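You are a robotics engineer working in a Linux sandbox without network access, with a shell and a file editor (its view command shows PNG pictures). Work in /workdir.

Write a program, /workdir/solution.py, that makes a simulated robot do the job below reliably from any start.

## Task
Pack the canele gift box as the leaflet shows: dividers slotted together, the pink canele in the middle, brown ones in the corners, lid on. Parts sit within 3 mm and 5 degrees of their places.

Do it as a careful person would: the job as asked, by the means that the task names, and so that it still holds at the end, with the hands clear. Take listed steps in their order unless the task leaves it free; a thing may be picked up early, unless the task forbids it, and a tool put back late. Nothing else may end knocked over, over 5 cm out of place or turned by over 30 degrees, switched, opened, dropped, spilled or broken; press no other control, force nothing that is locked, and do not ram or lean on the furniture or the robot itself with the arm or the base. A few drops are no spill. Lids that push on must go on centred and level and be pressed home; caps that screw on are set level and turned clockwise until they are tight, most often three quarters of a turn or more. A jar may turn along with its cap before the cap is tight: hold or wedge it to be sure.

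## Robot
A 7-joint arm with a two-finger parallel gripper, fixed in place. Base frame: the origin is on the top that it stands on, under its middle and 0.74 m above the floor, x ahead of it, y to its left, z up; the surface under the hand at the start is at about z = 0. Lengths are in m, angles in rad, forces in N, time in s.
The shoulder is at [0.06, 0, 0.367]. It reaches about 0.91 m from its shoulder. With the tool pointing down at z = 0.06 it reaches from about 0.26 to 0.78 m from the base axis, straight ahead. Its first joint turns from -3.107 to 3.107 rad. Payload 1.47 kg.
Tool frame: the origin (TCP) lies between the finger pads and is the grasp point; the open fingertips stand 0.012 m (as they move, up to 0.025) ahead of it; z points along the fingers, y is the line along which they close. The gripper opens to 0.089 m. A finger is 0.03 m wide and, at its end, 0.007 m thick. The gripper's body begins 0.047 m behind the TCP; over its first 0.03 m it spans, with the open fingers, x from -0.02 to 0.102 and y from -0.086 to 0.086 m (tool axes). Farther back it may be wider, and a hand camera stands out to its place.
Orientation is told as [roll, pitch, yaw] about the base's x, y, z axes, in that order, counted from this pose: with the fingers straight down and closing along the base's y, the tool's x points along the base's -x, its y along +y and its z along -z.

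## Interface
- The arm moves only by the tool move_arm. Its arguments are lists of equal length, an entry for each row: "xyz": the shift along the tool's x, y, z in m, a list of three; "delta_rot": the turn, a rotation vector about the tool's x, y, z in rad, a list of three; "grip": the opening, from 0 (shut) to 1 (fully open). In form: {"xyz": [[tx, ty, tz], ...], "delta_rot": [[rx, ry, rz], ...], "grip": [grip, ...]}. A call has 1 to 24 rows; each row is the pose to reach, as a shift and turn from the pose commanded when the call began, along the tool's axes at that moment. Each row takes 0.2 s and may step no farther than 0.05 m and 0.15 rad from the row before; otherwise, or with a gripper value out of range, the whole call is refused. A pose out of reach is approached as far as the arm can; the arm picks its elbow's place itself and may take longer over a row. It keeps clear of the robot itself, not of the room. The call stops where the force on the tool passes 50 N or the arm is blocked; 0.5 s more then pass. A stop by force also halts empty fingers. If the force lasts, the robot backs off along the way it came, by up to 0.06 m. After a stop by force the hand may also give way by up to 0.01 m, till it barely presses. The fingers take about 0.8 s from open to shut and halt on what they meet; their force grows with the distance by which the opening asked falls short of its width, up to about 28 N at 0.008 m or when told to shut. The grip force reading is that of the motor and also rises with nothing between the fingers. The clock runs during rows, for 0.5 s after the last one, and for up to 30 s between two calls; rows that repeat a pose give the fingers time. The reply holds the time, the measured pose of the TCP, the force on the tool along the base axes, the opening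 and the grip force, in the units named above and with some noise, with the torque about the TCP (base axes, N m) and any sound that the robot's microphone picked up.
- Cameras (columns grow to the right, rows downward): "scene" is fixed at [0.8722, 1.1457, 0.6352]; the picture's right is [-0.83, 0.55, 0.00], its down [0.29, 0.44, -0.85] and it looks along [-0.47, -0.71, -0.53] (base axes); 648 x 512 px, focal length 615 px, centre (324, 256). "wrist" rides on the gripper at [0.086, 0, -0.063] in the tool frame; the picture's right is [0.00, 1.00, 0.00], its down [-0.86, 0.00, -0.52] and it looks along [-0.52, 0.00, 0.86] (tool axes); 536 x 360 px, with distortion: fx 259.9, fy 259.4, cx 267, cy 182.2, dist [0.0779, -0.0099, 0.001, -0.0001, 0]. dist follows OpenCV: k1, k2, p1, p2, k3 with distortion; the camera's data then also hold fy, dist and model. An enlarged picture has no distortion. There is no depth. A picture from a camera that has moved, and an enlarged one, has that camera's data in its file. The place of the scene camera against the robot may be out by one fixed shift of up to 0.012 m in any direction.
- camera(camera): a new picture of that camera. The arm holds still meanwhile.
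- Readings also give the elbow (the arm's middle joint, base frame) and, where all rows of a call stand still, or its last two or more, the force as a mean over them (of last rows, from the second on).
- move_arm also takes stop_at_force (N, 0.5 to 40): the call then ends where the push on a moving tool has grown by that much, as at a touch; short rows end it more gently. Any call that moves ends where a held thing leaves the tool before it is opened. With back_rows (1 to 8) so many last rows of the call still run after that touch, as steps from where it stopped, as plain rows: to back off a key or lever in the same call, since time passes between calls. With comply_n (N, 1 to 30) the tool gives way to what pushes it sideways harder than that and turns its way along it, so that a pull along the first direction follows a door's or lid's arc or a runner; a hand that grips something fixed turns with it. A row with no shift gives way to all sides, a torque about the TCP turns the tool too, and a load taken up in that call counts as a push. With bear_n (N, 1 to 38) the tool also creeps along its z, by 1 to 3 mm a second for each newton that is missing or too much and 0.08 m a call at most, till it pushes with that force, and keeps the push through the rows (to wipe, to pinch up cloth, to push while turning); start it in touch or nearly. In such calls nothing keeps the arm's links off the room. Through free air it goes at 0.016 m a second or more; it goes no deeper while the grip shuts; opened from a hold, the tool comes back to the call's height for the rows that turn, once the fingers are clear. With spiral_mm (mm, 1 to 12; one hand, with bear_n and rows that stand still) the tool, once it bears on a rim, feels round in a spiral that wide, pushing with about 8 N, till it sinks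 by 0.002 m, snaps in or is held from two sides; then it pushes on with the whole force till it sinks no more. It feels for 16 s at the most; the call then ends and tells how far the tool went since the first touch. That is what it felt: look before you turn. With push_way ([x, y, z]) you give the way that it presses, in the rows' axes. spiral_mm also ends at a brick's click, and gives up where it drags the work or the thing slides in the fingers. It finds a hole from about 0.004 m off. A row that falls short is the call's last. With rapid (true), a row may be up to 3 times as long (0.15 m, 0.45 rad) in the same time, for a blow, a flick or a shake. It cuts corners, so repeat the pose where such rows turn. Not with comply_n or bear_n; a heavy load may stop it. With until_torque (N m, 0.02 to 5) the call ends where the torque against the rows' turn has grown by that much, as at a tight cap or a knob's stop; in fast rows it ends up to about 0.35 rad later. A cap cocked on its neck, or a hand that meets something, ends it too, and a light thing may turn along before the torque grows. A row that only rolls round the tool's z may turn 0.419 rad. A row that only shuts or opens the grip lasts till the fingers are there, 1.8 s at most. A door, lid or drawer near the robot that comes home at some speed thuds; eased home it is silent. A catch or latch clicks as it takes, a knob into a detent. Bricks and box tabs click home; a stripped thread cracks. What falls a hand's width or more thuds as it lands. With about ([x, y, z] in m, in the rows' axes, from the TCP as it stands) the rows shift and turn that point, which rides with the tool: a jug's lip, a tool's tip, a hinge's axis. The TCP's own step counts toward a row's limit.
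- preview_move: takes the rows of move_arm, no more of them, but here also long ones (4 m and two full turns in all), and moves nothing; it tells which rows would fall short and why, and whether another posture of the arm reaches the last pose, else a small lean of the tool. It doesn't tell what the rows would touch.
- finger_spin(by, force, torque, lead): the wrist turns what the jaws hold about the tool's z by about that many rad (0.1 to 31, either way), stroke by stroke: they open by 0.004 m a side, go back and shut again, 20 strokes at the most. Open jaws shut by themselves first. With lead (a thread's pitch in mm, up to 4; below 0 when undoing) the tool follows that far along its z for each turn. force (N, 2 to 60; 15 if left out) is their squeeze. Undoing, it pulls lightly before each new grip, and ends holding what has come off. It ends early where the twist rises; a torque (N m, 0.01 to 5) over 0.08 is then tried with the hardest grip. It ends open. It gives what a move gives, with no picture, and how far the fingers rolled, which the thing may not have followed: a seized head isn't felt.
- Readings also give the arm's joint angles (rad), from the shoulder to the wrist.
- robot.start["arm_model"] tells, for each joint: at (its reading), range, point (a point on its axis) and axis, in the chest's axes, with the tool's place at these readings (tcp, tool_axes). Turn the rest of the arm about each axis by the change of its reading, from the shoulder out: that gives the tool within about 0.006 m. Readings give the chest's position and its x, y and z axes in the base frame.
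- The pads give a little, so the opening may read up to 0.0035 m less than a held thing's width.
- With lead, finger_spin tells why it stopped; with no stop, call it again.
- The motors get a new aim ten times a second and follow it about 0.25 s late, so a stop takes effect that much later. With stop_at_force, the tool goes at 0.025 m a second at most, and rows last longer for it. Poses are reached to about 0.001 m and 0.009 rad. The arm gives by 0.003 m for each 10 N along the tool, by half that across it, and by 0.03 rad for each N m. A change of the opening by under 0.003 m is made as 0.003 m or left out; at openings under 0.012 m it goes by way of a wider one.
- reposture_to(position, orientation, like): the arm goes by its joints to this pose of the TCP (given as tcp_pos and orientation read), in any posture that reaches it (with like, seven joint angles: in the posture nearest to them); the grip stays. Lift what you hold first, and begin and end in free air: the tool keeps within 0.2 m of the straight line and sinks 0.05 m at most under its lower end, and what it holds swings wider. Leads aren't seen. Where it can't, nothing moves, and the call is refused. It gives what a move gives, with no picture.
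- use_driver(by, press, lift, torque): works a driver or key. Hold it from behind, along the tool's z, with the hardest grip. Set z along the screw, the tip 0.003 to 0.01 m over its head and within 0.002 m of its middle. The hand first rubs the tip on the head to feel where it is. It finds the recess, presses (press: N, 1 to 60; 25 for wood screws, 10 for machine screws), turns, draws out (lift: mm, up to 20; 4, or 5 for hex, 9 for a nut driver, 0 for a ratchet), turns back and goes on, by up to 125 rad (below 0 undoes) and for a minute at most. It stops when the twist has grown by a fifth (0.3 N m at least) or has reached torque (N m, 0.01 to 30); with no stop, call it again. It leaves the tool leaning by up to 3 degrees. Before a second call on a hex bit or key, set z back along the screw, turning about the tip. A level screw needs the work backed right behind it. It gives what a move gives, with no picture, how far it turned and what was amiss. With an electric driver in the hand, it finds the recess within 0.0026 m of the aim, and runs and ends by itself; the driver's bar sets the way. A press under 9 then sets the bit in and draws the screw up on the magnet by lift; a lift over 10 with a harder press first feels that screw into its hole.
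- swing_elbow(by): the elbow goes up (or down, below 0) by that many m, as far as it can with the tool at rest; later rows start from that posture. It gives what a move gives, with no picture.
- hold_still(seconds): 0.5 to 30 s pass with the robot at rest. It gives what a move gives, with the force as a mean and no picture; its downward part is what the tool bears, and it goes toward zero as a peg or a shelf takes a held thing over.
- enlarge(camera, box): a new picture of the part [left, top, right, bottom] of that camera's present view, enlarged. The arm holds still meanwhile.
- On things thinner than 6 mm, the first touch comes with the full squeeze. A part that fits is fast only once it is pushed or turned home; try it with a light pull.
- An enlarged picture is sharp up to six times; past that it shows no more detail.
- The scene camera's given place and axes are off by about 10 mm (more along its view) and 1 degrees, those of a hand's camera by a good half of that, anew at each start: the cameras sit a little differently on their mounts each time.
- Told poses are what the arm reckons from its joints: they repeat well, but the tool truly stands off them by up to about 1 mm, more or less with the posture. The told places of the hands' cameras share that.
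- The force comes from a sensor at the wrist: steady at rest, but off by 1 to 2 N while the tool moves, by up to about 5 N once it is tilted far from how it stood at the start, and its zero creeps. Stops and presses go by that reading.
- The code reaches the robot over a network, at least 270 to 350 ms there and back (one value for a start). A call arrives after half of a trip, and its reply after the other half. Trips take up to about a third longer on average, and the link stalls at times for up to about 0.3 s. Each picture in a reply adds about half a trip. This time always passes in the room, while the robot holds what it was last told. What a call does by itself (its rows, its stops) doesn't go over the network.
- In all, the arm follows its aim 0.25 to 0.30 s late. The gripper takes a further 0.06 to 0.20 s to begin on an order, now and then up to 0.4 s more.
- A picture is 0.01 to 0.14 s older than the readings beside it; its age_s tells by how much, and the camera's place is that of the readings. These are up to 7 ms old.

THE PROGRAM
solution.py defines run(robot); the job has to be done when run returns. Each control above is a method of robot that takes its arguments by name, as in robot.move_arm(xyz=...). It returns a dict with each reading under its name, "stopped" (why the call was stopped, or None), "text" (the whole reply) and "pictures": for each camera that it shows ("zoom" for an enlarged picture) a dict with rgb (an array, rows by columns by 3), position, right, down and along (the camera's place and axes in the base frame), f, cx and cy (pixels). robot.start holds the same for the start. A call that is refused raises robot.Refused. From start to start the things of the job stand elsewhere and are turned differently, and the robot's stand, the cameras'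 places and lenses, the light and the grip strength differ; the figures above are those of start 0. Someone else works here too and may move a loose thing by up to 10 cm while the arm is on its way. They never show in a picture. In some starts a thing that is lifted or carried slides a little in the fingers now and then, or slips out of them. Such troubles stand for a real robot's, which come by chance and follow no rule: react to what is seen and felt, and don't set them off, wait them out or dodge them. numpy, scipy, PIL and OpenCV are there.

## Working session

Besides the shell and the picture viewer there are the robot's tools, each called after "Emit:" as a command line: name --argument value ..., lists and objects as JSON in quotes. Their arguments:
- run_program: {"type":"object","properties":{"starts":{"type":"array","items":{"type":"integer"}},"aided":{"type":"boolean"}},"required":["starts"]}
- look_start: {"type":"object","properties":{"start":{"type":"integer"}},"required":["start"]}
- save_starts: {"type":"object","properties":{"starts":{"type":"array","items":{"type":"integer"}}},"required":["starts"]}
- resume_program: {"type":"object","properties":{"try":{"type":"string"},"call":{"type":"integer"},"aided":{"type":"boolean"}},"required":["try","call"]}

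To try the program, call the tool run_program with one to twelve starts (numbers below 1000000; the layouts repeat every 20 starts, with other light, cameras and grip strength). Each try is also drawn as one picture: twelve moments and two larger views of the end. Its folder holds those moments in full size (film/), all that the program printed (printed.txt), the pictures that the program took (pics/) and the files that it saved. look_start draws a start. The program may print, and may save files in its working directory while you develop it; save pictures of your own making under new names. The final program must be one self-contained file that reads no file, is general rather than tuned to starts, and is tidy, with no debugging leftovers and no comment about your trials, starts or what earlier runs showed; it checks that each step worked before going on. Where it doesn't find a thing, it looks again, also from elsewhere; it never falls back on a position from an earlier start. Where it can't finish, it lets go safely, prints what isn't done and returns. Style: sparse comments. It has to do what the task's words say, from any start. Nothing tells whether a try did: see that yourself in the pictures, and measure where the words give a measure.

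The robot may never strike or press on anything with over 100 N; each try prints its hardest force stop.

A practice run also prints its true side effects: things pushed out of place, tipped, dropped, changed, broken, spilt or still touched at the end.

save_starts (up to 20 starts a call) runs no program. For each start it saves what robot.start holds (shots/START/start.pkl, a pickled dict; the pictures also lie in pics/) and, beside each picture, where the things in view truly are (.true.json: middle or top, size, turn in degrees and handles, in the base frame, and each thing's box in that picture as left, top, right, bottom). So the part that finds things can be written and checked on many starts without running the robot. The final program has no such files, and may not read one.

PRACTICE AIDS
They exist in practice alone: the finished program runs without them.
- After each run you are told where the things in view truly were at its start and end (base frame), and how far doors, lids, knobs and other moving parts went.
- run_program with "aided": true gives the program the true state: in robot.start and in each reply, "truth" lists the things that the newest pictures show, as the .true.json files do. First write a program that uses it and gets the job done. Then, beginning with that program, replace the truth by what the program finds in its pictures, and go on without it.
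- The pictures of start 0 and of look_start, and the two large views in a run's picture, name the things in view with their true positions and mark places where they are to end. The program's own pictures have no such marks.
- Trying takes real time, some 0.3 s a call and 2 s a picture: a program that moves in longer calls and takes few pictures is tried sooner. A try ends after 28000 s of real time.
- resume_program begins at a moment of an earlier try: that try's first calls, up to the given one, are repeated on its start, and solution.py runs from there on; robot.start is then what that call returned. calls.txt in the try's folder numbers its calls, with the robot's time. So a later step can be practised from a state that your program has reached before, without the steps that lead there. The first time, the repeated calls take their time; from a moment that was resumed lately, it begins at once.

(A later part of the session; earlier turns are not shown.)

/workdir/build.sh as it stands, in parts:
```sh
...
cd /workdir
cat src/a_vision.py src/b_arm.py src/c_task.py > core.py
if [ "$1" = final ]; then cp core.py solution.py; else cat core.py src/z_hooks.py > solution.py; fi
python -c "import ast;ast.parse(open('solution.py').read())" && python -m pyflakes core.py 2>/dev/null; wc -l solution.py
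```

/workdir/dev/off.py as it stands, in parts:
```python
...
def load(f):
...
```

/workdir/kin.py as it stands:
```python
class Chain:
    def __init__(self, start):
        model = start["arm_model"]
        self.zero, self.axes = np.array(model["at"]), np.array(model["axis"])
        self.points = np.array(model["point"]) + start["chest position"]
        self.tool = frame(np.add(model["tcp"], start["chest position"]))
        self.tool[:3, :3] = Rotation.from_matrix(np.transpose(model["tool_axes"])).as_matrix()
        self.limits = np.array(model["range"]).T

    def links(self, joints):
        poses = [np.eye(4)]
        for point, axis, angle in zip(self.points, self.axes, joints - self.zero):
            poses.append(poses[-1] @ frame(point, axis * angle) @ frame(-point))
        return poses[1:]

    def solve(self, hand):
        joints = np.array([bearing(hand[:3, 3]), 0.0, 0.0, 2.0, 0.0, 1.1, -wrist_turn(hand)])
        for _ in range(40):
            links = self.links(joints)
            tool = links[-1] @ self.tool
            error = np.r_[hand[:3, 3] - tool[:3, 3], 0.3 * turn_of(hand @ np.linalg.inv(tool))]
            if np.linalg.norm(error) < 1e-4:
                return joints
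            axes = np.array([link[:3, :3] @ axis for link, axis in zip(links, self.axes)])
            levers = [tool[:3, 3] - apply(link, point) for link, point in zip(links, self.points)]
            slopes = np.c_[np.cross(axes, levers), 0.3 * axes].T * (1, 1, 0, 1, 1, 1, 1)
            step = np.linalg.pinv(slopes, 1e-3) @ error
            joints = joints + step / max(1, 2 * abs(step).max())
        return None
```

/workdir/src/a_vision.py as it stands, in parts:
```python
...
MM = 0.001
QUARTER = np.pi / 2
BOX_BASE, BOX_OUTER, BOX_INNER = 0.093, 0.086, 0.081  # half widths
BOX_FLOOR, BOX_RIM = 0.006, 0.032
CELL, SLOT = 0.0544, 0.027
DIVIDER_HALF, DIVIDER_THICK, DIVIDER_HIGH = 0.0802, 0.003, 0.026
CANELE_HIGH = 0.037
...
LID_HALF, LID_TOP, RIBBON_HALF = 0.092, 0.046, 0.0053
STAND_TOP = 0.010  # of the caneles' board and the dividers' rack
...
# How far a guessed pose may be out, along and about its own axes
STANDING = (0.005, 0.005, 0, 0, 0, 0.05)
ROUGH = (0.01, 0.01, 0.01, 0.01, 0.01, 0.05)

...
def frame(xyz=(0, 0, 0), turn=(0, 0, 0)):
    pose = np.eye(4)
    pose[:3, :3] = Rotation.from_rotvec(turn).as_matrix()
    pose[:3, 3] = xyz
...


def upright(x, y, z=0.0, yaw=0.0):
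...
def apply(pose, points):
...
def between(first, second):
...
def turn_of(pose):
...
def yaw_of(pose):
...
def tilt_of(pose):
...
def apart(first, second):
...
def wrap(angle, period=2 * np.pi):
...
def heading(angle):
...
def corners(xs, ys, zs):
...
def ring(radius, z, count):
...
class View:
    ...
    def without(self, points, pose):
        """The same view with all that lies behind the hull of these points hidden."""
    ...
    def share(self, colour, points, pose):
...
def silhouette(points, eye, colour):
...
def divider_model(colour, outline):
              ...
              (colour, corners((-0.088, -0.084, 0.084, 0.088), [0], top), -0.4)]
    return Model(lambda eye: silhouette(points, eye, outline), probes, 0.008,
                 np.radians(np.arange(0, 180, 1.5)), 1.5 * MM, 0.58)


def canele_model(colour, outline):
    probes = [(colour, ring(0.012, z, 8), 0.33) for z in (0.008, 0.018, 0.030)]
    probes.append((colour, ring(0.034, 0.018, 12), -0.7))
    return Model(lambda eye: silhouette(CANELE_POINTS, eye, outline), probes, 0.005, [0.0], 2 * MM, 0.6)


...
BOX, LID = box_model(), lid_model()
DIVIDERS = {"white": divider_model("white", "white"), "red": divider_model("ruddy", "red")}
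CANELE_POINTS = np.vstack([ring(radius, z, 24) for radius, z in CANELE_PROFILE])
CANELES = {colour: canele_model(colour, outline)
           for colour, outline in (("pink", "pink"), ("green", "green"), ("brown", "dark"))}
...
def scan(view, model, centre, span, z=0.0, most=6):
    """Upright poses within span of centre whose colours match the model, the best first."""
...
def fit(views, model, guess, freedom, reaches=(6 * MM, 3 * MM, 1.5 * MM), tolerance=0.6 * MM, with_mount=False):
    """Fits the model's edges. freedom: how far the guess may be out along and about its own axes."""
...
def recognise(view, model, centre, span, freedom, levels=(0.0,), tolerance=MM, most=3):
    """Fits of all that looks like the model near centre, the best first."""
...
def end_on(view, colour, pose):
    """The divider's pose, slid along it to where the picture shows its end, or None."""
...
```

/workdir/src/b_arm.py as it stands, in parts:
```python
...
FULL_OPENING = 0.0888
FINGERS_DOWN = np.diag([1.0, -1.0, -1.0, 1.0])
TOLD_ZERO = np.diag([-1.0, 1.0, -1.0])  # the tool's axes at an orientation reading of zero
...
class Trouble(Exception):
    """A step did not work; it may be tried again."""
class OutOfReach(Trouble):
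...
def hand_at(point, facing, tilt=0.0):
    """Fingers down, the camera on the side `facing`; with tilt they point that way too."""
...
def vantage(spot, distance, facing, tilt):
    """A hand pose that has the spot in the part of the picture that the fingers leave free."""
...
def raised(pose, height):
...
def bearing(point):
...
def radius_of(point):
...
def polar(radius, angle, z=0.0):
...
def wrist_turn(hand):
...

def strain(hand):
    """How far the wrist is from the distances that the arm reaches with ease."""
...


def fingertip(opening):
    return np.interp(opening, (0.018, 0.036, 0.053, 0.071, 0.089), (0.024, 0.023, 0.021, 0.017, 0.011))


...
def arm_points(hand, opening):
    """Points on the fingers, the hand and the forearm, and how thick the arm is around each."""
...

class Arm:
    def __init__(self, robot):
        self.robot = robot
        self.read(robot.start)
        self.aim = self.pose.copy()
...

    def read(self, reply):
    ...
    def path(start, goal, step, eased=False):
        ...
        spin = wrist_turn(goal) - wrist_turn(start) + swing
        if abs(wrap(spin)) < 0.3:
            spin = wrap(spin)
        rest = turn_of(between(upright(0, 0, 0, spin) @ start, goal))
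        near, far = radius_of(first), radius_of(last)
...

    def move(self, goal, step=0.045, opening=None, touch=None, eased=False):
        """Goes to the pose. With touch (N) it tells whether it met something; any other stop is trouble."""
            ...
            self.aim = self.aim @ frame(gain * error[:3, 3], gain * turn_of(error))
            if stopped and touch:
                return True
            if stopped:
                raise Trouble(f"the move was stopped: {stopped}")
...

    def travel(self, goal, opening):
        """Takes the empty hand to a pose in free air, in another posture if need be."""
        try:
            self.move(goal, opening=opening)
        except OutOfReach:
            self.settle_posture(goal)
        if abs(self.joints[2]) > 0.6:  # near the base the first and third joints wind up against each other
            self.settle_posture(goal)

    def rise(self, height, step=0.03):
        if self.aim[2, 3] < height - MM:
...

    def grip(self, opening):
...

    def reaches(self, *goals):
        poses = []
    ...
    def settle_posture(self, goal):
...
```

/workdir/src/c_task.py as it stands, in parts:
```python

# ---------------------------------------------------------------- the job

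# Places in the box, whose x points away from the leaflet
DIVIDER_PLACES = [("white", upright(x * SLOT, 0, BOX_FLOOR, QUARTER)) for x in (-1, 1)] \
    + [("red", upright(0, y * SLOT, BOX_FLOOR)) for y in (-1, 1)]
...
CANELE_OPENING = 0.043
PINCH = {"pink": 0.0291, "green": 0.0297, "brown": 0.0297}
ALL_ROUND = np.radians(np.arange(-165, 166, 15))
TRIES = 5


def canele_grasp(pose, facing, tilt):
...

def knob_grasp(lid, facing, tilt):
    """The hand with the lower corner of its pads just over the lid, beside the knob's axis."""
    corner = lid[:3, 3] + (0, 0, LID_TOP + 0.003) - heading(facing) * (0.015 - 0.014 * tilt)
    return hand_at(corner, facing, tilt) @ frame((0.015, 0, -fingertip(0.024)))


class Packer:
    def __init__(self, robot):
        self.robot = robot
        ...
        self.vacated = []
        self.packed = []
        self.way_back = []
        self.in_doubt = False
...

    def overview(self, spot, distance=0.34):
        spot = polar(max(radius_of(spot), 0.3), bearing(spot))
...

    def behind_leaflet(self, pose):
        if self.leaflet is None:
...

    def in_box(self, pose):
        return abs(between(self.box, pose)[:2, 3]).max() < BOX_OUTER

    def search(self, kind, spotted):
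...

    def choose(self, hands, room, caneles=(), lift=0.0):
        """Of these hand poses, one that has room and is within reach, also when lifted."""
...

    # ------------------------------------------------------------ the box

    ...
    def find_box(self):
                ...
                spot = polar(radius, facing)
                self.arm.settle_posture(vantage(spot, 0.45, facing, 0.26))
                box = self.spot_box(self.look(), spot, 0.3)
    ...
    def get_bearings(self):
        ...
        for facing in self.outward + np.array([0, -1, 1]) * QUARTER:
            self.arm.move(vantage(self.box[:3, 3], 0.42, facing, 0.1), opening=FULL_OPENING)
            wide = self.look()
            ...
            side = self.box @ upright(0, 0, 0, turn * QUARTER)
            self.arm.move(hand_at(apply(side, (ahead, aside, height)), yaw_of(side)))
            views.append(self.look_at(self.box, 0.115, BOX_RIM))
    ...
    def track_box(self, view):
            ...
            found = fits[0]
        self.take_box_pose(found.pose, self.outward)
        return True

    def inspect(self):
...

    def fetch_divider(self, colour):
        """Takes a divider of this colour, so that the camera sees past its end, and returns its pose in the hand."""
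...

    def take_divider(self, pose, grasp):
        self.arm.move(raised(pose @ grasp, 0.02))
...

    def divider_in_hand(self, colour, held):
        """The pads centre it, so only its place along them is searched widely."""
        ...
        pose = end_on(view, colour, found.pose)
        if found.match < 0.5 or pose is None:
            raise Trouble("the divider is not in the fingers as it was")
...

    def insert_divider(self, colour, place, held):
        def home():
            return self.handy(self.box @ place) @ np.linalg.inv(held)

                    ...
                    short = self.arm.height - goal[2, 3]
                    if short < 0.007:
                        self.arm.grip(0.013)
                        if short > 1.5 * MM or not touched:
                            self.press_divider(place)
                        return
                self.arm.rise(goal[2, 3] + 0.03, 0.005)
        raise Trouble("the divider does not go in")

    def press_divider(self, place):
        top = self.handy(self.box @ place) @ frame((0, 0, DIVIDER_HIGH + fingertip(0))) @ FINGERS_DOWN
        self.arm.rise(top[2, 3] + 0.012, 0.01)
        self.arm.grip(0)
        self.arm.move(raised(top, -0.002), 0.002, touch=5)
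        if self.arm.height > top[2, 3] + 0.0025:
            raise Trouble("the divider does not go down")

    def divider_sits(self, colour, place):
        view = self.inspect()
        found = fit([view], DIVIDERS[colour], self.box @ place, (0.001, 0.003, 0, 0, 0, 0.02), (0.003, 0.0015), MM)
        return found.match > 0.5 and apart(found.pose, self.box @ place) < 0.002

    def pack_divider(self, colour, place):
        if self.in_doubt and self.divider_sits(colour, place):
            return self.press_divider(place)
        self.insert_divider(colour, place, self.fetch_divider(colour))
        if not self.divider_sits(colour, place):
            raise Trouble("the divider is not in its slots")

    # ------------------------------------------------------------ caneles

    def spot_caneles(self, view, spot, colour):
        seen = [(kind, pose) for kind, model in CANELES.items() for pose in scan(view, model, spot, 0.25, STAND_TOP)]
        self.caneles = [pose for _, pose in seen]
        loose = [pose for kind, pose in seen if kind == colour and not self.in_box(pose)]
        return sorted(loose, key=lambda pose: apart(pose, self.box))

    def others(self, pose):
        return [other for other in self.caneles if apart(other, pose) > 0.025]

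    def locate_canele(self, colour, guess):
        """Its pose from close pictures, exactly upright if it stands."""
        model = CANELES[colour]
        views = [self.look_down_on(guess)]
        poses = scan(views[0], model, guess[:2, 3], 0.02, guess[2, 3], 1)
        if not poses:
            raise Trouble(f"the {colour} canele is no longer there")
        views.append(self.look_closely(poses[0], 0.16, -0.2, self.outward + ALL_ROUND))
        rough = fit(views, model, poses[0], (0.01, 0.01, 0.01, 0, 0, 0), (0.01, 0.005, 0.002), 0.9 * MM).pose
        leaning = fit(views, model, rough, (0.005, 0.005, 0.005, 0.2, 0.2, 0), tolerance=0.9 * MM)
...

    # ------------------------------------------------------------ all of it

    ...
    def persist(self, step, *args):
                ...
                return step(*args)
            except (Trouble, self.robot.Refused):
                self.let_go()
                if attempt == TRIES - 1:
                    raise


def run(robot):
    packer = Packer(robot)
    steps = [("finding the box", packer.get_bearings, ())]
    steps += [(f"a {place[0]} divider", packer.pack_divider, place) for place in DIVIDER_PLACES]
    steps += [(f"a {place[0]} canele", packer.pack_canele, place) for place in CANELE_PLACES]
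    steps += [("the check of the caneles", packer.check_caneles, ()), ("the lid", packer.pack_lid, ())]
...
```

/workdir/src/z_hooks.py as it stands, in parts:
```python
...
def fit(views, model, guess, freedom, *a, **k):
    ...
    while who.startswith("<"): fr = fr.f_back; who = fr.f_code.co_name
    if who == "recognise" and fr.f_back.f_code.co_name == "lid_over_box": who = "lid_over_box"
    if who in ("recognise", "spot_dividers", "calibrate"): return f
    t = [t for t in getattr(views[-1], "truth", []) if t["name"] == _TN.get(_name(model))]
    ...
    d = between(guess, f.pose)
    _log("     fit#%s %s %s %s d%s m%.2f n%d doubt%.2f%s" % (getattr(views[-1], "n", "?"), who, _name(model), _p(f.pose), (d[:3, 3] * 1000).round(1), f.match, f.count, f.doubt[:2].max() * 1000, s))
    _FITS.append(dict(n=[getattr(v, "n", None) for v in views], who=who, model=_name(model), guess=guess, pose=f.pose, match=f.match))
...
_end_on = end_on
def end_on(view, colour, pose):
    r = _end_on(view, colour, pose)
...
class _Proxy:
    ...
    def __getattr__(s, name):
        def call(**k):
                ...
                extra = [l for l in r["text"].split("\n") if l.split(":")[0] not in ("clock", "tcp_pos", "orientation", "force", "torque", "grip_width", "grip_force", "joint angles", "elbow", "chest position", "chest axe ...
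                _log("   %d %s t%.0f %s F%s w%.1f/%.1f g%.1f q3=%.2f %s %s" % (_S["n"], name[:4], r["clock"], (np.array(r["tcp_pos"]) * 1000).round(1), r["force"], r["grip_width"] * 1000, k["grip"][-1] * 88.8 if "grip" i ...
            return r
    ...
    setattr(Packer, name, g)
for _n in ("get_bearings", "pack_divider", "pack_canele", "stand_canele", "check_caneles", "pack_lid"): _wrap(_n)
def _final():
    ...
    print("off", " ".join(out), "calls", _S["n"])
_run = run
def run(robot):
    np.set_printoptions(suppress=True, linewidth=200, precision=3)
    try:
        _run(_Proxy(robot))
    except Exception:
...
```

```bash
cd /workdir && rm -rf src_v3 && cp -r src src_v3 && python - <<'E'
def edit(p):
    global s,path
    path=p; s=open(p).read()
def rep(a,b):
    global s
    assert s.count(a)==1,(s.count(a),a); s=s.replace(a,b)
def span(a,b,new):
    global s
    i=s.index(a); j=s.index(b,i) if b else len(s); s=s[:i]+new+s[j:]
def save(): open(path,'w').write(s)

edit('src/a_vision.py')
rep("pose[:3, :3] = Rotation.from_rotvec(turn).as_matrix()","pose[:3, :3] = cv2.Rodrigues(np.array(turn, float))[0]")
rep('''STANDING = (0.005, 0.005, 0, 0, 0, 0.05)
''','''SLIDING = (0.005, 0.005, 0, 0, 0, 0)
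STANDING = (0.005, 0.005, 0, 0, 0, 0.05)
TILTED = (0.005, 0.005, 0.01, 0.1, 0.1, 0.05)
''')
rep('''def canele_model(colour, outline):
''','''def canele_model(colour, outline, points):
''')
rep("silhouette(CANELE_POINTS, eye, outline)","silhouette(points, eye, outline)")
span('CANELES = {colour','\n\n\n# ------','''CANELES = {colour: canele_model(colour, outline, CANELE_POINTS)
           for colour, outline in (("pink", "pink"), ("green", "green"), ("brown", "dark"))}
# In the box's shade a brown canele shows only by its hue, which ends short of its pale rim.
CANELES_IN_SHADE = dict(CANELES, brown=canele_model("brown", "rosy", CANELE_POINTS * 0.94 + (0, 0, MM)))''')
save()

edit('src/b_arm.py')
span('def strain(hand):','def fingertip','')
rep('''class Arm:
    def __init__(self, robot):
        self.robot = robot
''','''class Chain:
    """The arm's joints, for postures with the elbow straight up."""

    def __init__(self, start):
        model = start["arm_model"]
        self.zero, self.axes = np.array(model["at"]), np.array(model["axis"])
        self.points = np.add(model["point"], start["chest position"])
        self.tool = frame(np.add(model["tcp"], start["chest position"]))
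        self.tool[:3, :3] = Rotation.from_matrix(np.transpose(model["tool_axes"])).as_matrix()

    def solve(self, hand):
        joints = np.array([bearing(hand[:3, 3]), 0.0, 0.0, 2.0, 0.0, 1.1, -wrist_turn(hand)])
        for _ in range(25):
            link, axes, points = np.eye(4), [], []
            for point, axis, angle in zip(self.points, self.axes, joints - self.zero):
                axes.append(link[:3, :3] @ axis)
                points.append(apply(link, point))
                link = link @ frame(point, axis * angle) @ frame(-point)
            tool = link @ self.tool
            error = np.r_[hand[:3, 3] - tool[:3, 3], turn_of(hand @ np.linalg.inv(tool))]
            if np.linalg.norm(error) < MM / 2:
                return joints
            slopes = np.c_[np.cross(axes, tool[:3, 3] - points), axes].T * (1, 1, 0, 1, 1, 1, 1)
            step = np.linalg.pinv(slopes, 1e-3) @ error
            joints += step / max(1, 2 * abs(step).max())
        return None

    def strain(self, hand):
        """0 for a pose that the arm takes with ease, over 1 for one that it should not try."""
        joints = self.solve(hand)
        if joints is None:
            return 2.0
        elbow, forearm, wrist = joints[3], abs(joints[4]), abs(joints[6])
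        return max(0, (elbow - 3.02) / 0.12, (0.85 - elbow) / 0.3, (forearm - 0.8) / 0.9, (wrist - 2.0) / 0.7)


class Arm:
    def __init__(self, robot):
        self.robot = robot
        self.chain = Chain(robot.start)
''')
rep('''        if abs(wrap(spin)) < 0.3:
            spin = wrap(spin)
''','')
rep('''            if stopped and touch:
                return True
''','''            if stopped and touch and "left the tool" not in stopped:
                return True
''')
span('    def travel(self','    def rise','''    def travel(self, goal, opening):
        """Takes the empty hand to a pose in free air and sets the elbow upright there."""
        with suppress(OutOfReach):
            self.move(goal, opening=opening)
        joints = self.chain.solve(goal)
        if joints is None or abs(joints - self.joints).max() > 0.3 or apart(self.pose, goal) > 0.005:
            self.take_posture(goal)

''')
span('    def reaches(self',None,'''    def take_posture(self, goal):
        joints = self.chain.solve(goal)
        if joints is None:
            raise OutOfReach("the arm does not get there")
        angles = Rotation.from_matrix(goal[:3, :3] @ TOLD_ZERO).as_euler("xyz")
        self.read(self.robot.reposture_to(position=goal[:3, 3].tolist(), orientation=angles.tolist(), like=joints.tolist()))
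        self.aim = self.pose.copy()
''')
save()

edit('src/c_task.py')
rep("TRIES = 5\n","TRIES = 7\n")
rep('''PINCH = {"pink": 0.0291, "green": 0.0297, "brown": 0.0297}
''','''PINCH = {"pink": 0.0291, "green": 0.0297, "brown": 0.0297}
STOUTER = 0.0033  # a canele's foot and its length, against its top
''')
span('def knob_grasp','class Packer','''def knob_grasp(lid, facing, tilt):
    """The hand with the lower corner of its pads just over the lid, beside the knob's axis."""
    facing -= yaw_of(lid)
    corner = (0, 0, LID_TOP + 0.003) - heading(facing) * (0.015 - 0.014 * tilt)
    return lid @ hand_at(corner, facing, tilt) @ frame((0.015, 0, -fingertip(0.024)))


''')
rep("        self.packed = []\n","        self.packed = {}\n        self.disturbed = False\n")
span('    def overview(self','    def behind_leaflet','''    def overview(self, spot):
        spot = polar(max(radius_of(spot), 0.3), bearing(spot))
        excess = radius_of(spot) - 0.62
        facing = self.outward if excess < 0 else bearing(spot)
        hands = [vantage(spot, 0.34, way, 0.26 + np.clip(2 * excess, 0, 0.5) - less)
                 for less in (0, 0.15) for way in (facing, bearing(spot))]
        self.arm.rise(0.1)
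        self.arm.travel(min(hands, key=self.arm.chain.strain), FULL_OPENING)
        return self.look()

''')
span('    def choose(self','    # ------------------------------------------------------------ the box','''    def sunk_in_box(self, hand):
        """How far the open fingers at this pose reach under the top of the box and its dividers."""
        points = apply(np.linalg.inv(self.box), arm_points(hand, CANELE_OPENING)[0])
        depths = BOX_RIM + 1.5 * MM - points[abs(points[:, :2]).max(1) < BOX_OUTER + MM, 2]
        return max(depths, default=0.0).clip(0) if len(depths) else 0.0

    def choose(self, hands, room, caneles=(), lift=0.0):
        """Of these hand poses, one that has room and is in easy reach, also when lifted."""
        bounds = [min(self.clearance(hand, CANELE_OPENING, caneles), room) - 0.001 * abs(wrap(yaw_of(hand) - self.outward))
                  for hand in hands]
        best, merit = None, -np.inf
        for bound, hand in sorted(zip(bounds, hands), key=lambda pair: -pair[0]):
            if bound > merit and self.clearance(hand, CANELE_OPENING) > 0:
                strain = max(self.arm.chain.strain(hand), self.arm.chain.strain(raised(hand, lift)))
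                if strain < 1 and bound - 0.004 * strain > merit:
                    best, merit = hand, bound - 0.004 * strain
        if best is None:
            raise OutOfReach("the arm does not get there")
        return best

    def look_closely(self, pose, distance, tilts, facings):
        hands = [vantage(pose[:3, 3], distance, facing, tilt) for tilt in tilts for facing in facings]
        self.arm.travel(self.choose(hands, 0.02), CANELE_OPENING)
        return self.look_at(pose, 0.034, CANELE_HIGH)

    def look_down_on(self, pose):
        return self.look_closely(pose, 0.19, [0.35], self.outward + ALL_ROUND)

    def past_obstacles(self, view, pose):
        """The view without the walls, dividers and caneles that stand in front of this pose."""
        for side in (self.box, self.box @ upright(0, 0, 0, QUARTER)):
            eye, thing = between(side, view.camera)[0, 3], between(side, pose)[0, 3]
            for x in (-BOX_INNER - 0.002, -SLOT, SLOT, BOX_INNER + 0.002):
                if (eye - x) * (thing - x) < 0 and self.in_box(pose, 0.03):
                    view = view.without(corners((x - 0.003, x + 0.003), (-BOX_OUTER, BOX_OUTER), (0, BOX_RIM)), side)
        for other in self.others(pose):
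            if apart(other, view.camera) < apart(pose, view.camera):
                view = view.without(CANELE_POINTS, other)
        return view

''')
rep("        return max(depths, default=0.0).clip(0) if len(depths) else 0.0\n","        return depths.max(initial=0.0)\n")
rep('''    def in_box(self, pose):
        return abs(between(self.box, pose)[:2, 3]).max() < BOX_OUTER
''','''    def in_box(self, pose, margin=0.0):
        return abs(between(self.box, pose)[:2, 3]).max() < BOX_OUTER + margin
''')
rep("self.arm.settle_posture(vantage","self.arm.take_posture(vantage")
rep("self.arm.move(vantage(self.box[:3, 3], 0.42, facing, 0.1), opening=FULL_OPENING)","self.arm.travel(vantage(self.box[:3, 3], 0.42, facing, 0.1), FULL_OPENING)")
rep("self.arm.move(hand_at(apply(side, (ahead, aside, height)), yaw_of(side)))","self.arm.travel(hand_at(apply(side, (ahead, aside, height)), yaw_of(side)), FULL_OPENING)")

# dividers
span('    def fetch_divider','    def take_divider','''    def divider_grasp(self, pose):
        """The hand in the divider's axes: the camera sees past its end, and the fingers lean where it is far away."""
        overhang = max(DIVIDER_HALF + 0.012 - (self.camera_in_hand @ self.lens.mount)[0, 3], 0)
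        grasps = [hand_at((overhang, 0, DIVIDER_HIGH / 2 + 0.015 * tilt), 0, tilt) @ frame((0, 0, -fingertip(0)))
                  for tilt in (0, 0.1, 0.2, 0.3, 0.4)]
        return min(grasps, key=lambda grasp: self.arm.chain.strain(pose @ grasp))

    def fetch_divider(self, colour):
        """Takes a divider of this colour and returns its pose in the hand."""
        model = DIVIDERS[colour]
        pose = self.handy(self.search("divider", lambda view, spot: self.spot_dividers(view, spot, colour)))
        for _ in range(3):
            self.arm.travel(pose @ frame((0.012, 0, 0.052)) @ self.divider_grasp(pose), 0.018)
            view = self.look(apply(pose, corners((-0.09, 0.1), (-0.02, 0.02), (0, DIVIDER_HIGH))))
            poses = scan(view, model, pose[:2, 3], 0.012, STAND_TOP, 1)
            if not poses:
                raise Trouble(f"the {colour} divider is no longer there")
            found = fit([view], model, self.handy(poses[0]), (0, 0.005, 0, 0, 0, 0.05), (0.005, 0.003, 0.0015))
            aside, pose = abs(between(pose, found.pose)[1, 3]), end_on(view, colour, found.pose)
            if pose is None:
                break
            if aside < 0.003 and found.match > 0.35:
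                self.last_seen["divider"] = pose[:3, 3]
                self.last_seen.setdefault("lid", self.box[:3, 3] + 2 * (pose[:3, 3] - self.box[:3, 3]))
                return self.take_divider(pose)
        raise Trouble(f"the {colour} divider is not clearly seen")

''')
span('    def take_divider','    def divider_in_hand','''    def take_divider(self, pose):
        grasp = self.divider_grasp(pose)
        self.arm.move(raised(pose @ grasp, 0.02), opening=0.018)
        if self.arm.move(pose @ grasp, 0.004, touch=5):
            raise Trouble("the fingers met something beside the divider")
        self.way_back = [self.arm.aim]
        self.arm.grip(0)
        if not 0.0015 < self.arm.width < 0.006:
            raise Trouble("the fingers missed the divider")
        held = np.linalg.inv(grasp)
        held[[0, 2], 3] = between(self.arm.pose, pose)[[0, 2], 3]
        self.arm.rise(0.09, 0.012)
        return held

''')
rep("if found.match < 0.5 or pose is None:","if found.match < 0.35 or pose is None:")
rep('''                    if short < 0.007:
                        self.arm.grip(0.013)
                        if short > 1.5 * MM or not touched:
                            self.press_divider(place)
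                        return
''','''                    if short < 0.016:  # it is between its ribs and finds the notches best when it is let go
                        self.arm.grip(0.013)
                        if short > 1.5 * MM or not touched:
                            self.press_divider(colour, place)
                        return
''')
span('    def press_divider','    def divider_sits','''    def press_divider(self, colour, place):
        """Presses it home, or puts it in anew if it is stuck."""
        pose = self.handy(self.box @ place)
        top = pose @ frame((0, 0, DIVIDER_HIGH + fingertip(0))) @ FINGERS_DOWN
        self.arm.move(raised(top, 0.025), 0.02)
        self.arm.grip(0)
        self.arm.move(raised(top, -0.002), 0.002, touch=8)
        short = self.arm.height - top[2, 3]
        if short > 0.0025:
            self.take_divider(raised(pose, short))
            self.way_back = [self.rack_hand] 
            raise Trouble("the divider does not go down")

''')
save()
E
sed -n '/def press_divider/,/# ---.*caneles/p' src/c_task.py
```

```text
    def press_divider(self, colour, place):
        """Presses it home, or puts it in anew if it is stuck."""
        pose = self.handy(self.box @ place)
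        top = pose @ frame((0, 0, DIVIDER_HIGH + fingertip(0))) @ FINGERS_DOWN
        self.arm.move(raised(top, 0.025), 0.02)
        self.arm.grip(0)
        self.arm.move(raised(top, -0.002), 0.002, touch=8)
        short = self.arm.height - top[2, 3]
        if short > 0.0025:
            self.take_divider(raised(pose, short))
            self.way_back = [self.rack_hand] 
            raise Trouble("the divider does not go down")

    def divider_sits(self, colour, place):
        view = self.inspect()
        found = fit([view], DIVIDERS[colour], self.box @ place, (0.001, 0.003, 0, 0, 0, 0.02), (0.003, 0.0015), MM)
        return found.match > 0.5 and apart(found.pose, self.box @ place) < 0.002

    def pack_divider(self, colour, place):
        if self.in_doubt and self.divider_sits(colour, place):
            return self.press_divider(place)
        self.insert_divider(colour, place, self.fetch_divider(colour))
        if not self.divider_sits(colour, place):
            raise Trouble("the divider is not in its slots")

    # ------------------------------------------------------------ caneles
```

```bash
cd /workdir && cat > ed.py <<'E'
class Ed:
    def __init__(s,p): s.p='/workdir/'+p; s.t=open(s.p).read()
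    def rep(s,a,b):
        assert s.t.count(a)==1,(s.t.count(a),a); s.t=s.t.replace(a,b)
    def span(s,a,b,new):
        i=s.t.index(a); j=s.t.index(b,i) if b else len(s.t); s.t=s.t[:i]+new+s.t[j:]
    def save(s): open(s.p,'w').write(s.t)
E
python - <<'E'
from ed import Ed
e=Ed('src/c_task.py')
e.rep('''    def insert_divider(self, colour, place, held):
''','''    def insert_divider(self, colour, place, held):
        """Lets it into its slots and tells whether it was felt to reach the floor."""
''')
e.rep('''                        if short > 1.5 * MM or not touched:
                            self.press_divider(colour, place)
                        return
''','''                        return touched and short < 1.5 * MM
''')
e.span('    def press_divider','    # ------------------------------------------------------------ all of it','''    def press_divider(self, place):
        """Presses on it and tells how much too high it stays."""
        top = self.handy(self.box @ place) @ frame((0, 0, DIVIDER_HIGH + fingertip(0))) @ FINGERS_DOWN
        self.arm.move(raised(top, 0.025), opening=0)
        self.arm.move(raised(top, -0.002), 0.002, touch=8)
        return self.arm.height - top[2, 3]

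    def divider_sits(self, colour, place):
        view = self.inspect()
        found = fit([view], DIVIDERS[colour], self.box @ place, (0.001, 0.003, 0, 0, 0, 0.02), (0.003, 0.0015), MM)
        ends = [view.share(colour, corners(np.linspace(x, x + 0.03, 7), [0], [DIVIDER_HIGH]), found.pose) for x in (-0.07, 0.04)]
        return found.match > 0.35 and min(ends) > 0.4 and apart(found.pose, self.box @ place) < 0.003

    def pack_divider(self, colour, place):
        down = False
        if not (self.in_doubt and self.divider_sits(colour, place)):
            down = self.insert_divider(colour, place, self.fetch_divider(colour))
        for _ in range(3):
            if not self.divider_sits(colour, place):
                raise Trouble("the divider is not in its slots")
            short = 0 if down else self.press_divider(place)
            if short < 0.0025:
                return
            down = self.insert_divider(colour, place, self.take_divider(raised(self.handy(self.box @ place), short)))
        raise Trouble("the divider does not go down")

    # ------------------------------------------------------------ caneles

    def spot_caneles(self, view, spot, colour):
        seen = [(kind, pose) for kind, model in CANELES.items() for pose in scan(view, model, spot, 0.25, STAND_TOP)]
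        self.caneles = [pose for _, pose in seen if not self.in_box(pose)]
        loose = [pose for kind, pose in seen if kind == colour and not self.in_box(pose)
                 and fit([view], CANELES[kind], pose, SLIDING, (0.005, 0.003), 1.5 * MM).match > 0.35]
        return sorted(loose, key=lambda pose: apart(pose, self.box))

    def stray_canele(self, colour):
        """Where a canele of this colour is in the box, other than one that is packed, or None."""
        done = [self.box @ place for kind, place in self.packed.values() if kind == colour]
        for pose in scan(self.inspect(), CANELES[colour], self.box[:2, 3], 0.1, 0.016):
            if self.in_box(pose, 0.005) and all(apart(pose, cell) > 0.014 for cell in done):
                return pose
        return None

    def others(self, pose):
        packed = [self.box @ place for _, place in self.packed.values()]
        return [other for other in self.caneles + packed if apart(other, pose) > 0.025]

    def locate_canele(self, colour, guess):
        """Its pose from close pictures, exactly upright if it stands."""
        inside = self.in_box(guess)
        model = (CANELES_IN_SHADE if inside else CANELES)[colour]
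        views = [self.look_down_on(guess)]
        poses = scan(views[0], model, guess[:2, 3], 0.02, guess[2, 3], 1)
        if not poses:
            raise Trouble(f"the {colour} canele is no longer there")
        guess = poses[0]
        views.append(self.past_obstacles(self.look_closely(guess, 0.16, (-0.2, -0.35), self.outward + ALL_ROUND), guess))
        rough = max((fit(views, model, raised(guess, z), (0.01, 0.01, 0.01, 0, 0, 0), (0.01, 0.005, 0.002), 0.9 * MM)
                     for z in (0, -0.01, 0.012, 0.024)), key=lambda found: found.match).pose
        leaning = fit(views, model, rough, (0.005, 0.005, 0.005, 0.2, 0.2, 0), tolerance=0.9 * MM)
        level = BOX_FLOOR if inside else min((0.0, STAND_TOP), key=lambda z: abs(z - rough[2, 3]))
        standing = fit(views, model, upright(*rough[:2, 3], level), SLIDING, tolerance=0.9 * MM)
        if standing.match > 0.6 and tilt_of(leaning.pose) < 0.14:
            return standing.pose
        facings = yaw_of(self.arm.aim) + np.array([-1.6, -1.1, 1.1, 1.6])
        views.append(self.past_obstacles(self.look_closely(rough, 0.18, (-0.2, -0.35), facings), rough))
        middle = frame((0, 0, CANELE_HIGH / 2))
        turns = [lean * heading(k * np.pi / 4) for lean in (0.5, QUARTER, np.pi - 0.5) for k in range(8)]
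        fits = [fit(views, model, rough @ middle @ frame(turn=turn) @ np.linalg.inv(middle),
                    (0.008, 0.008, 0.008, 0.3, 0.3, 0), tolerance=0.9 * MM) for turn in turns + [(0, 0, 0), (np.pi, 0, 0)]]
        best = max(fits, key=lambda found: found.match)
        if best.match < 0.45:
            raise Trouble(f"the {colour} canele is not clearly seen")
        return best.pose

    def take_canele(self, pose, hand, pinch):
        """Closes on it and returns its pose in the hand."""
        self.arm.move(raised(hand, 0.016 + 0.025 * np.sin(tilt_of(pose))), 0.03, opening=CANELE_OPENING)
        self.arm.move(hand, 0.002, touch=3)
        if self.arm.height > hand[2, 3] + (0.005 if tilt_of(pose) > 0 else 0.002):
            raise Trouble("the fingers met something beside the canele")
        self.way_back = [self.arm.aim]
        self.arm.grip(pinch)
        if not self.arm.holding:
            raise Trouble("the fingers missed the canele")
        held = between(self.arm.pose, pose)
        held[1, 3] -= apply(held, (0, 0, CANELE_HIGH / 2))[1]
        return held

    def set_canele(self, goal):
        if self.arm.move(raised(goal, 0.005), 0.003, touch=3) and self.arm.height > goal[2, 3] + 0.014:
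            raise Trouble("the canele met something on its way down")
        self.arm.move(raised(goal, -0.3 * MM), 0.7 * MM, touch=2.5)
        self.arm.grip(CANELE_OPENING - 0.002)
        self.arm.rise(goal[2, 3] + 0.02, 0.005)

    def take_any_way(self, colour, pose):
        """Takes a canele by its upper end or, if it lies hemmed in, by both ends. Returns also the tilt that rights it."""
        others = self.others(pose)
        topsy = tilt_of(pose) > 2.0
        upper = pose @ frame((0, 0, CANELE_HIGH), (np.pi, 0, 0)) if topsy else pose
        lean, towards = tilt_of(upper), np.arctan2(upper[1, 2], upper[0, 2])
        facings = ALL_ROUND if lean < 0.15 else [towards] if lean > 0.6 and not topsy else [towards, towards + np.pi]
        hands = [canele_grasp(upper, facing, tilt) for tilt in (-0.2, 0, -0.35, 0.2) for facing in facings]
        sunk = [self.sunk_in_box(hand) for hand in hands]
        if min(sunk) < 0.003 or lean < 1.1:
            hands = [raised(hand, depth) for hand, depth in zip(hands, sunk) if depth < max(min(sunk), 0.002) + MM]
            held = self.take_canele(pose, self.choose(hands, 0.004, others, 0.07), PINCH[colour] + topsy * STOUTER)
            return held, np.clip(wrap(lean_in(held) - 1) + 1, -0.35, 1.1)
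        middle = apply(pose, (0, 0, CANELE_HIGH / 2)) + (0, 0, fingertip(0.036))
        hands = [hand_at(middle, towards + turn) for turn in (-QUARTER, QUARTER)]
        hand = self.choose([raised(hand, self.sunk_in_box(hand)) for hand in hands], 0.004, others, 0.07)
        return self.take_canele(pose, hand, PINCH[colour] + STOUTER), 0.0

    def move_canele(self, colour, pose):
        """Moves one that cannot be taken from above to a free spot, as upright as the hand can turn it."""
        others = self.others(pose)
        spots = [polar(radius_of(pose[:3, 3]) + step, bearing(pose[:3, 3])) for step in (0, 0.06, 0.12)]
        spots = [spot for spot in self.vacated + spots if radius_of(spot) > 0.25 and not self.in_box(frame(spot), 0.05)
                 and all(apart(frame(spot), other) > 0.06 for other in others)][:3]
        held, tilt = self.take_any_way(colour, pose)
        self.arm.rise(self.arm.height + 0.07, 0.01)
        goal = self.choose([setting_down(held, spot, facing, tilt) for spot in spots for facing in ALL_ROUND],
                           0.02, others, 0.07)
        self.arm.move(raised(goal, 0.07), 0.03, eased=True)
        self.arm.move(raised(goal, 0.02), 0.01)
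        self.set_canele(goal)
        self.arm.rise(0.12)
        return upright(*apply(goal @ held, (0, 0, CANELE_HIGH / 2))[:2], STAND_TOP)

    def fetch_canele(self, colour):
        """Takes a canele of this colour from above and returns its pose in the hand."""
        pose = self.stray_canele(colour) if self.in_doubt else None
        if pose is None:
            pose = self.search("canele", lambda view, spot: self.spot_caneles(view, spot, colour))
        else:
            self.spot_caneles(self.overview(self.last_seen["canele"]), self.last_seen["canele"], colour)
        for _ in range(5):
            pose = self.locate_canele(colour, pose)
            hand = None
            if tilt_of(pose) == 0:
                with suppress(OutOfReach):
                    hand = self.choose([canele_grasp(pose, facing, 0) for facing in self.outward + ALL_ROUND],
                                       0.008, self.others(pose), 0.05)
            if hand is not None:
                held = self.take_canele(pose, hand, PINCH[colour])
                if not self.in_box(pose):
                    self.vacated.append(pose[:3, 3])
                    self.last_seen["canele"] = np.mean(self.vacated, 0)
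                self.arm.rise(0.11, 0.01)
                return held
            pose = self.move_canele(colour, pose)
        raise Trouble(f"the {colour} canele does not stand where it can be taken")

    def canele_home(self, place, held):
        return setting_down(held, (self.box @ place)[:3, 3], self.outward, 0)

    def canele_in_cell(self, colour, place):
        """Where the canele stands in this cell, or None."""
        for _ in range(2):
            before = self.box
            self.arm.rise(0.09)
            view = self.look_down_on(self.box @ place)
            self.inspect()
            if apart(before, self.box) < 0.003:
                break
        cell, model = self.box @ place, CANELES_IN_SHADE[colour]
        poses = scan(view, model._replace(probes=model.probes[:3]), cell[:2, 3], 0.012, BOX_FLOOR, 1)
        if not poses:
            return None
        found = max((fit([view], model, guess, SLIDING, tolerance=MM) for guess in (cell, poses[0])),
                    key=lambda found: found.match)
        return found.pose if found.match > 0.58 else None

    def pack_canele(self, number):
        colour, place = CANELE_PLACES[number]
        self.packed.pop(number, None)
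        pose = self.canele_in_cell(colour, place) if self.in_doubt else None
        if pose is None:
            held = self.fetch_canele(colour)
            over = upright(max(place[0, 3], 0.02), place[1, 3], BOX_FLOOR + 0.055)
            self.line_up(lambda: self.canele_home(over, held))
            goal = self.canele_home(place, held)
            self.arm.move(raised(goal, 0.045), 0.02, eased=True)
            if not self.arm.holding:
                raise Trouble("the canele is not in the fingers")
            self.set_canele(goal)
            pose = self.canele_in_cell(colour, place)
        for limit in (0.0018, 0.002, 0.0022, 0.0025):
            if pose is None:
                break
            if apart(pose, self.box @ place) < limit:
                self.packed[number] = colour, place
                return
            held = self.take_canele(pose, canele_grasp(pose, self.outward, 0), PINCH[colour])
            self.arm.rise(self.arm.height + 0.005, 0.002)
            self.set_canele(self.canele_home(place, held))
            pose = self.canele_in_cell(colour, place)
        raise Trouble(f"the {colour} canele does not stand in the middle of its cell")

    def check_caneles(self):
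        """Goes over the cells once more if anything may have upset them."""
        view = self.inspect()
        self.in_doubt = True
        for number, (colour, place) in enumerate(CANELE_PLACES):
            if self.disturbed or not view.share(colour, ring(0.009, 0.034, 12), self.box @ place) > 0.5:
                self.pack_canele(number)
        self.disturbed = False

    # ------------------------------------------------------------ the lid

    def lid_home(self, held):
        """The hand's pose with the lid on the box, from the side that leaves the arm most room."""
        hands = [self.box @ upright(0, 0, BOX_FLOOR, k * QUARTER) @ np.linalg.inv(held) for k in range(4)]
        return max(hands, key=lambda hand: min(self.clearance(hand, 0.04), 0.04) - 0.02 * abs(wrist_turn(hand))
                   - 0.02 * self.arm.chain.strain(raised(hand, 0.05)))

    def spot_lids(self, view, spot):
        fits = [fit_lid(view, guess) for z in (0, 0.025) for guess in scan(view, LID, spot, 0.25, z, 2)]
        return [found.pose for found in sorted(fits, key=lambda found: -found.count) if found.match > 0.6]

    def take_lid(self, lid):
        """Takes it by the knob and returns its pose in the hand."""
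        def merit(choice):
            hand = knob_grasp(lid, *choice)
            room = min(self.clearance(pose, 0.04) for pose in (hand, self.lid_home(between(hand, lid))))
            strain = max(self.arm.chain.strain(raised(hand, z)) for z in (0, 0.07))
            return min(room, 0.04) - 0.02 * abs(choice[0] - radial) - 0.03 * choice[1] - 0.03 * strain - (strain > 1)

        radial = bearing(lid[:3, 3])
        turns = (-0.4, -0.2, 0, 0.2, 0.4) if radius_of(lid[:3, 3]) > 0.6 else np.arange(-1.8, 1.9, 0.3)
        facing, tilt = max(((radial + turn, tilt) for turn in turns for tilt in (0.65, 0.8, 0.9, 1.0)), key=merit)
        self.arm.travel(knob_grasp(lid, facing, tilt) @ frame((0.02, 0, -0.05)), 0.06)
        found = fit_lid(self.look(), lid)
        if found.match < 0.55:
            raise Trouble("the lid is no longer there")
        hand = knob_grasp(found.pose, facing, tilt)
        self.arm.move(raised(hand, 0.03), opening=0.045)
        if self.arm.move(hand, 0.004, touch=5):
            raise Trouble("the fingers met something beside the knob")
        self.way_back = [self.arm.aim]
        self.arm.grip(0)
        if not 0.017 < self.arm.width < 0.03:
            raise Trouble("the fingers missed the knob")
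        held = between(self.arm.pose, found.pose)
        self.arm.move(raised(self.arm.aim, 0.07), 0.015)
        return held

    def carry_lid(self, held):
        """Brings it to the box without passing over the leaflet's foot."""
        x, y = between(self.box, self.arm.pose @ held)[:2, 3]
        stations = [frame(self.box[:3, :3] @ (0.0, np.sign(y) * 0.2, 0.1)) @ self.lid_home(held)]
        if x < 0:
            stations.insert(0, frame(self.box[:3, :3] @ (-x, np.sign(y) * 0.7 * x, 0)) @ self.arm.aim)
        for station in stations:
            self.arm.move(station, 0.025, eased=True)
            self.way_back.append(station)

    def lid_in_hand(self, held):
        found = fit([self.look()], LID, self.arm.pose @ held, (0.005, 0.005, 0.005, 0.05, 0.05, 0.05), tolerance=0.8 * MM)
        if found.match < 0.45:
            raise Trouble("the lid is not in the fingers as it was")
        return between(self.arm.pose, found.pose)

    def release_lid(self):
        self.arm.grip(0.045)
        self.arm.move(raised(self.arm.aim, 0.04), 0.015)

    def lower_lid(self, held):
        for x, y in ((0, 0), (1, 0), (-1, 0), (0, 1), (0, -1), (0, 0)):
            self.arm.move(raised(self.lid_home(held), 0.05), 0.025, eased=True)
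            held = self.lid_in_hand(held)
            goal = frame(self.box[:3, :3] @ (x * 1.3 * MM, y * 1.3 * MM, 0)) @ self.lid_home(held)
            self.arm.move(raised(goal, 0.044), 0.01)
            if self.arm.move(raised(goal, 0.018), 1.3 * MM, touch=3):
                if self.arm.height > goal[2, 3] + 0.031:
                    raise Trouble("the lid met something above the box")
            else:
                self.arm.move(raised(goal, -0.004), 0.002, touch=8)
                if self.arm.height < goal[2, 3] + 0.004:
                    self.release_lid()
                    return
        raise Trouble("the lid does not go on")

    def lay_lid_aside(self, lid):
        """Puts it on the caneles' empty board."""
        held = self.lid_in_hand(self.take_lid(lid))
        x, y, _ = np.mean(self.vacated[:len(CANELE_PLACES)], 0)
        goal = self.choose([upright(x, y, STAND_TOP, yaw) @ np.linalg.inv(held) for yaw in ALL_ROUND], 0.04, lift=0.09)
        self.arm.move(raised(goal, 0.09), 0.025, eased=True)
        self.arm.move(raised(goal, 0.01), 0.01)
        self.arm.move(raised(goal, -0.012), 0.002, touch=4)
        self.release_lid()
        self.last_seen["lid"] = np.array([x, y, 0])

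    def lid_sits(self):
        self.arm.rise(0.12)
        self.arm.travel(vantage(self.box[:3, 3], 0.33, self.outward, 0.35), FULL_OPENING)
        view = self.look_at(self.box, 0.125, 0.07)
        fits = recognise(view, LID, self.box[:2, 3], 0.05, TILTED, (BOX_FLOOR, 0.02, BOX_RIM), most=1)
        return fits and fits[0].match > 0.6 and abs(fits[0].pose[2, 3] - BOX_FLOOR) < 0.0025 and tilt_of(fits[0].pose) < 0.035

    def pack_lid(self):
        if self.in_doubt:
            if self.lid_sits():
                return
            lid = self.search("lid", self.spot_lids)
            if lid[2, 3] != 0 and self.in_box(lid, 0.11):
                self.lay_lid_aside(lid)
            self.check_caneles()
        held = self.take_lid(self.search("lid", self.spot_lids))
        self.carry_lid(held)
        self.lower_lid(self.lid_in_hand(held))
        if not self.lid_sits():
            raise Trouble("the lid is not home")

''')
e.rep('''            except (Trouble, self.robot.Refused):
                self.let_go()
''','''            except (Trouble, self.robot.Refused):
                self.disturbed |= bool(self.packed) and self.in_box(self.arm.pose, 0.12)
                self.let_go()
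''')
e.rep('''packer.pack_canele, place) for place in CANELE_PLACES]''','''packer.pack_canele, (k,)) for k, place in enumerate(CANELE_PLACES)]''')
e.rep('''        self.take_box_pose(found.pose, self.outward)
        return True
''','''        self.disturbed |= bool(self.packed) and apart(found.pose, self.box) > 0.005
        self.take_box_pose(found.pose, self.outward)
        return True
''')
e.save()
e=Ed('src/a_vision.py')
e.rep('def end_on(view','''def fit_lid(view, guess):
    """Flat on the table, unless the picture says otherwise."""
    flat = fit([view], LID, upright(*guess[:2, 3], 0, yaw_of(guess)), STANDING, tolerance=0.9 * MM)
    tilted = fit([view], LID, guess, TILTED, (0.01, 0.006, 0.003, 0.0015), 0.9 * MM)
    return flat if flat.match > 0.85 * tilted.match else tilted


def end_on(view''')
e.save()
e=Ed('src/z_hooks.py')
e.rep('"stand_canele"','"move_canele", "lay_lid_aside"')
e.rep('''if who in ("recognise", "spot_dividers", "calibrate"): return f''','''if who in ("recognise", "spot_dividers", "calibrate", "spot_caneles"): return f''')
e.rep('"lid_over_box": who = "lid_over_box"','"lid_sits": who = "lid_sits"')
e.rep('''    _log("     fit#%s''','''    if who != "locate_canele" or len(views) == 2 and freedom[2] < 0.01: _log("     fit#%s''')
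e.rep('''_run = run
''','''_loc = Packer.locate_canele
def _loc2(self, colour, guess):
    k = len(_FITS)
    try: r = _loc(self, colour, guess)
    except Trouble:
        _log("   LOCATE failed, best", max([f["match"] for f in _FITS[k + 6:]], default=0)); raise
    mid = apply(r, (0, 0, .0185)); T = [t for t in _S["truth"] if t["name"] == _TN["can-" + colour]]
    t = min(T, key=lambda t: np.linalg.norm(t["centre"] - mid)) if T else None
    _log("   LOCATED", _p(r), "m%.2f" % [f["match"] for f in _FITS[k:] if f["pose"] is r][0], t and ("err", ((mid - t["centre"]) * 1000).round(1), "true", t["centre"], "tilt", t["tilt"]))
    return r
Packer.locate_canele = _loc2
_run = run
''')
e.rep('''                _log("   %d %s t''','''                if "leant" in r["text"]: print("LEANT", _S["n"])
                _log("   %d %s t''')
e.rep("        _run(_Proxy(robot))","        _run(_Proxy(_inject(robot)))")
e.rep('''def run(robot):
''','''def _inject(robot): return robot
#INJECT
def run(robot):
''')
e.save()
E
./build.sh; cat > dev/e9.py <<'E'
from r import *
import time
np.set_printoptions(suppress=True,linewidth=200,precision=2)
class Rb: start=pickle.load(open('/workdir/shots/19/start.pkl','rb'))
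P=Packer(Rb); P.box=upright(.326,.381,0,.15); P.leaflet=upright(.19,.40,0,0.); ch=P.arm.chain
t=time.time()
for c in ((.225,.055),(.225,.13),(.225,.205),(.3,.055),(.234,.035)):
    pose=upright(*c,.01); row=[]
    for f in (lambda:P.choose([vantage(pose[:3,3],.19,a,.35) for a in P.outward+ALL_ROUND],.02),lambda:P.choose([vantage(pose[:3,3],.16,a,k) for k in(-.2,-.35) for a in P.outward+ALL_ROUND],.02),lambda:P.choose([canele_grasp(pose,a,0) for a in P.outward+ALL_ROUND],.008,[],.05),lambda:P.choose([canele_grasp(pose,a,k) for k in (-.2,0,-.35,.2) for a in ALL_ROUND],.004,[],.07)):
        try: h=f(); row.append('y%.1f t%.2f s%.2f'%(yaw_of(h),np.pi-tilt_of(h),ch.strain(h)))
        except OutOfReach: row.append('-')
    print(c,row)
print(time.time()-t)
for p in ((.414,.631),(.49,.574),(.45,.70),(.3,.54)):
    pose=P.handy(upright(*p,.01)); g=P.divider_grasp(pose); print(p,np.pi-tilt_of(g),ch.strain(pose@g),g[:3,3])
for k in range(20):
    tr=json.load(open(glob.glob('/workdir/shots/%d/pics/*scene*.true.json'%k)[0])); tr=tr if isinstance(tr,list) else tr['things']
    lid=[t for t in tr if 'lid' in t['name']]
    if lid:
        L=upright(*lid[0]['centre'][:2]); print(k,'%.2f'%radius_of(L[:3,3]),[round(ch.strain(knob_grasp(L,bearing(L[:3,3]),t)),1) for t in(.65,.8,.9,1.)],end='; ')
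E
python dev/e9.py
```

```text
1457 solution.py
(0.225, 0.055) ['y-1.2 t0.35 s0.82', 'y0.2 t0.35 s0.00', '-', 'y0.3 t0.35 s0.00']
(0.225, 0.13) ['y2.0 t0.35 s0.67', 'y0.2 t0.35 s0.00', '-', 'y0.3 t0.20 s0.00']
(0.225, 0.205) ['y2.0 t0.35 s0.48', 'y0.1 t0.20 s0.00', 'y0.1 t0.00 s0.00', 'y0.3 t0.20 s0.00']
(0.3, 0.055) ['y-0.9 t0.35 s0.51', 'y0.1 t0.20 s0.00', 'y0.1 t0.00 s0.00', 'y0.3 t0.20 s0.00']
(0.234, 0.035) ['y1.7 t0.35 s0.84', 'y0.2 t0.35 s0.00', '-', 'y0.3 t0.35 s0.00']
0.8017106056213379
(0.414, 0.631) 0.19999999999999973 0 [0.   0.   0.04]
(0.49, 0.574) 0.19999999999999973 0 [0.   0.   0.04]
(0.45, 0.7) 0.0 2.0 [0.01 0.   0.04]
(0.3, 0.54) 0.0 0 [0.01 0.   0.04]
0 0.81 [0, 0, 0, 0]; 1 0.84 [np.float64(0.1), 0, 0, 0]; 2 0.83 [0, 0, 0, 0]; 3 0.84 [np.float64(0.1), 0, 0, 0]; 4 0.80 [0, 0, 0, 0]; 5 0.77 [0, 0, 0, 0]; 6 0.77 [0, 0, 0, 0]; 7 0.81 [0, 0, 0, 0]; 8 0.81 [0, 0, 0, 0]; 9 0.83 [0, 0, 0, 0]; 10 0.83 [0, 0, 0, 0]; 11 0.84 [np.float64(0.5), 0, 0, 0]; 12 0.84 [np.float64(0.4), 0, 0, 0]; 13 0.85 [np.float64(0.6), 0, 0, 0]; 14 0.81 [0, 0, 0, 0]; 15 0.82 [0, 0, 0, 0]; 16 0.82 [0, 0, 0, 0]; 17 0.84 [np.float64(0.3), 0, 0, 0]; 18 0.82 [0, 0, 0, 0]; 19 0.80 [0, 0, 0, 0]; 
```

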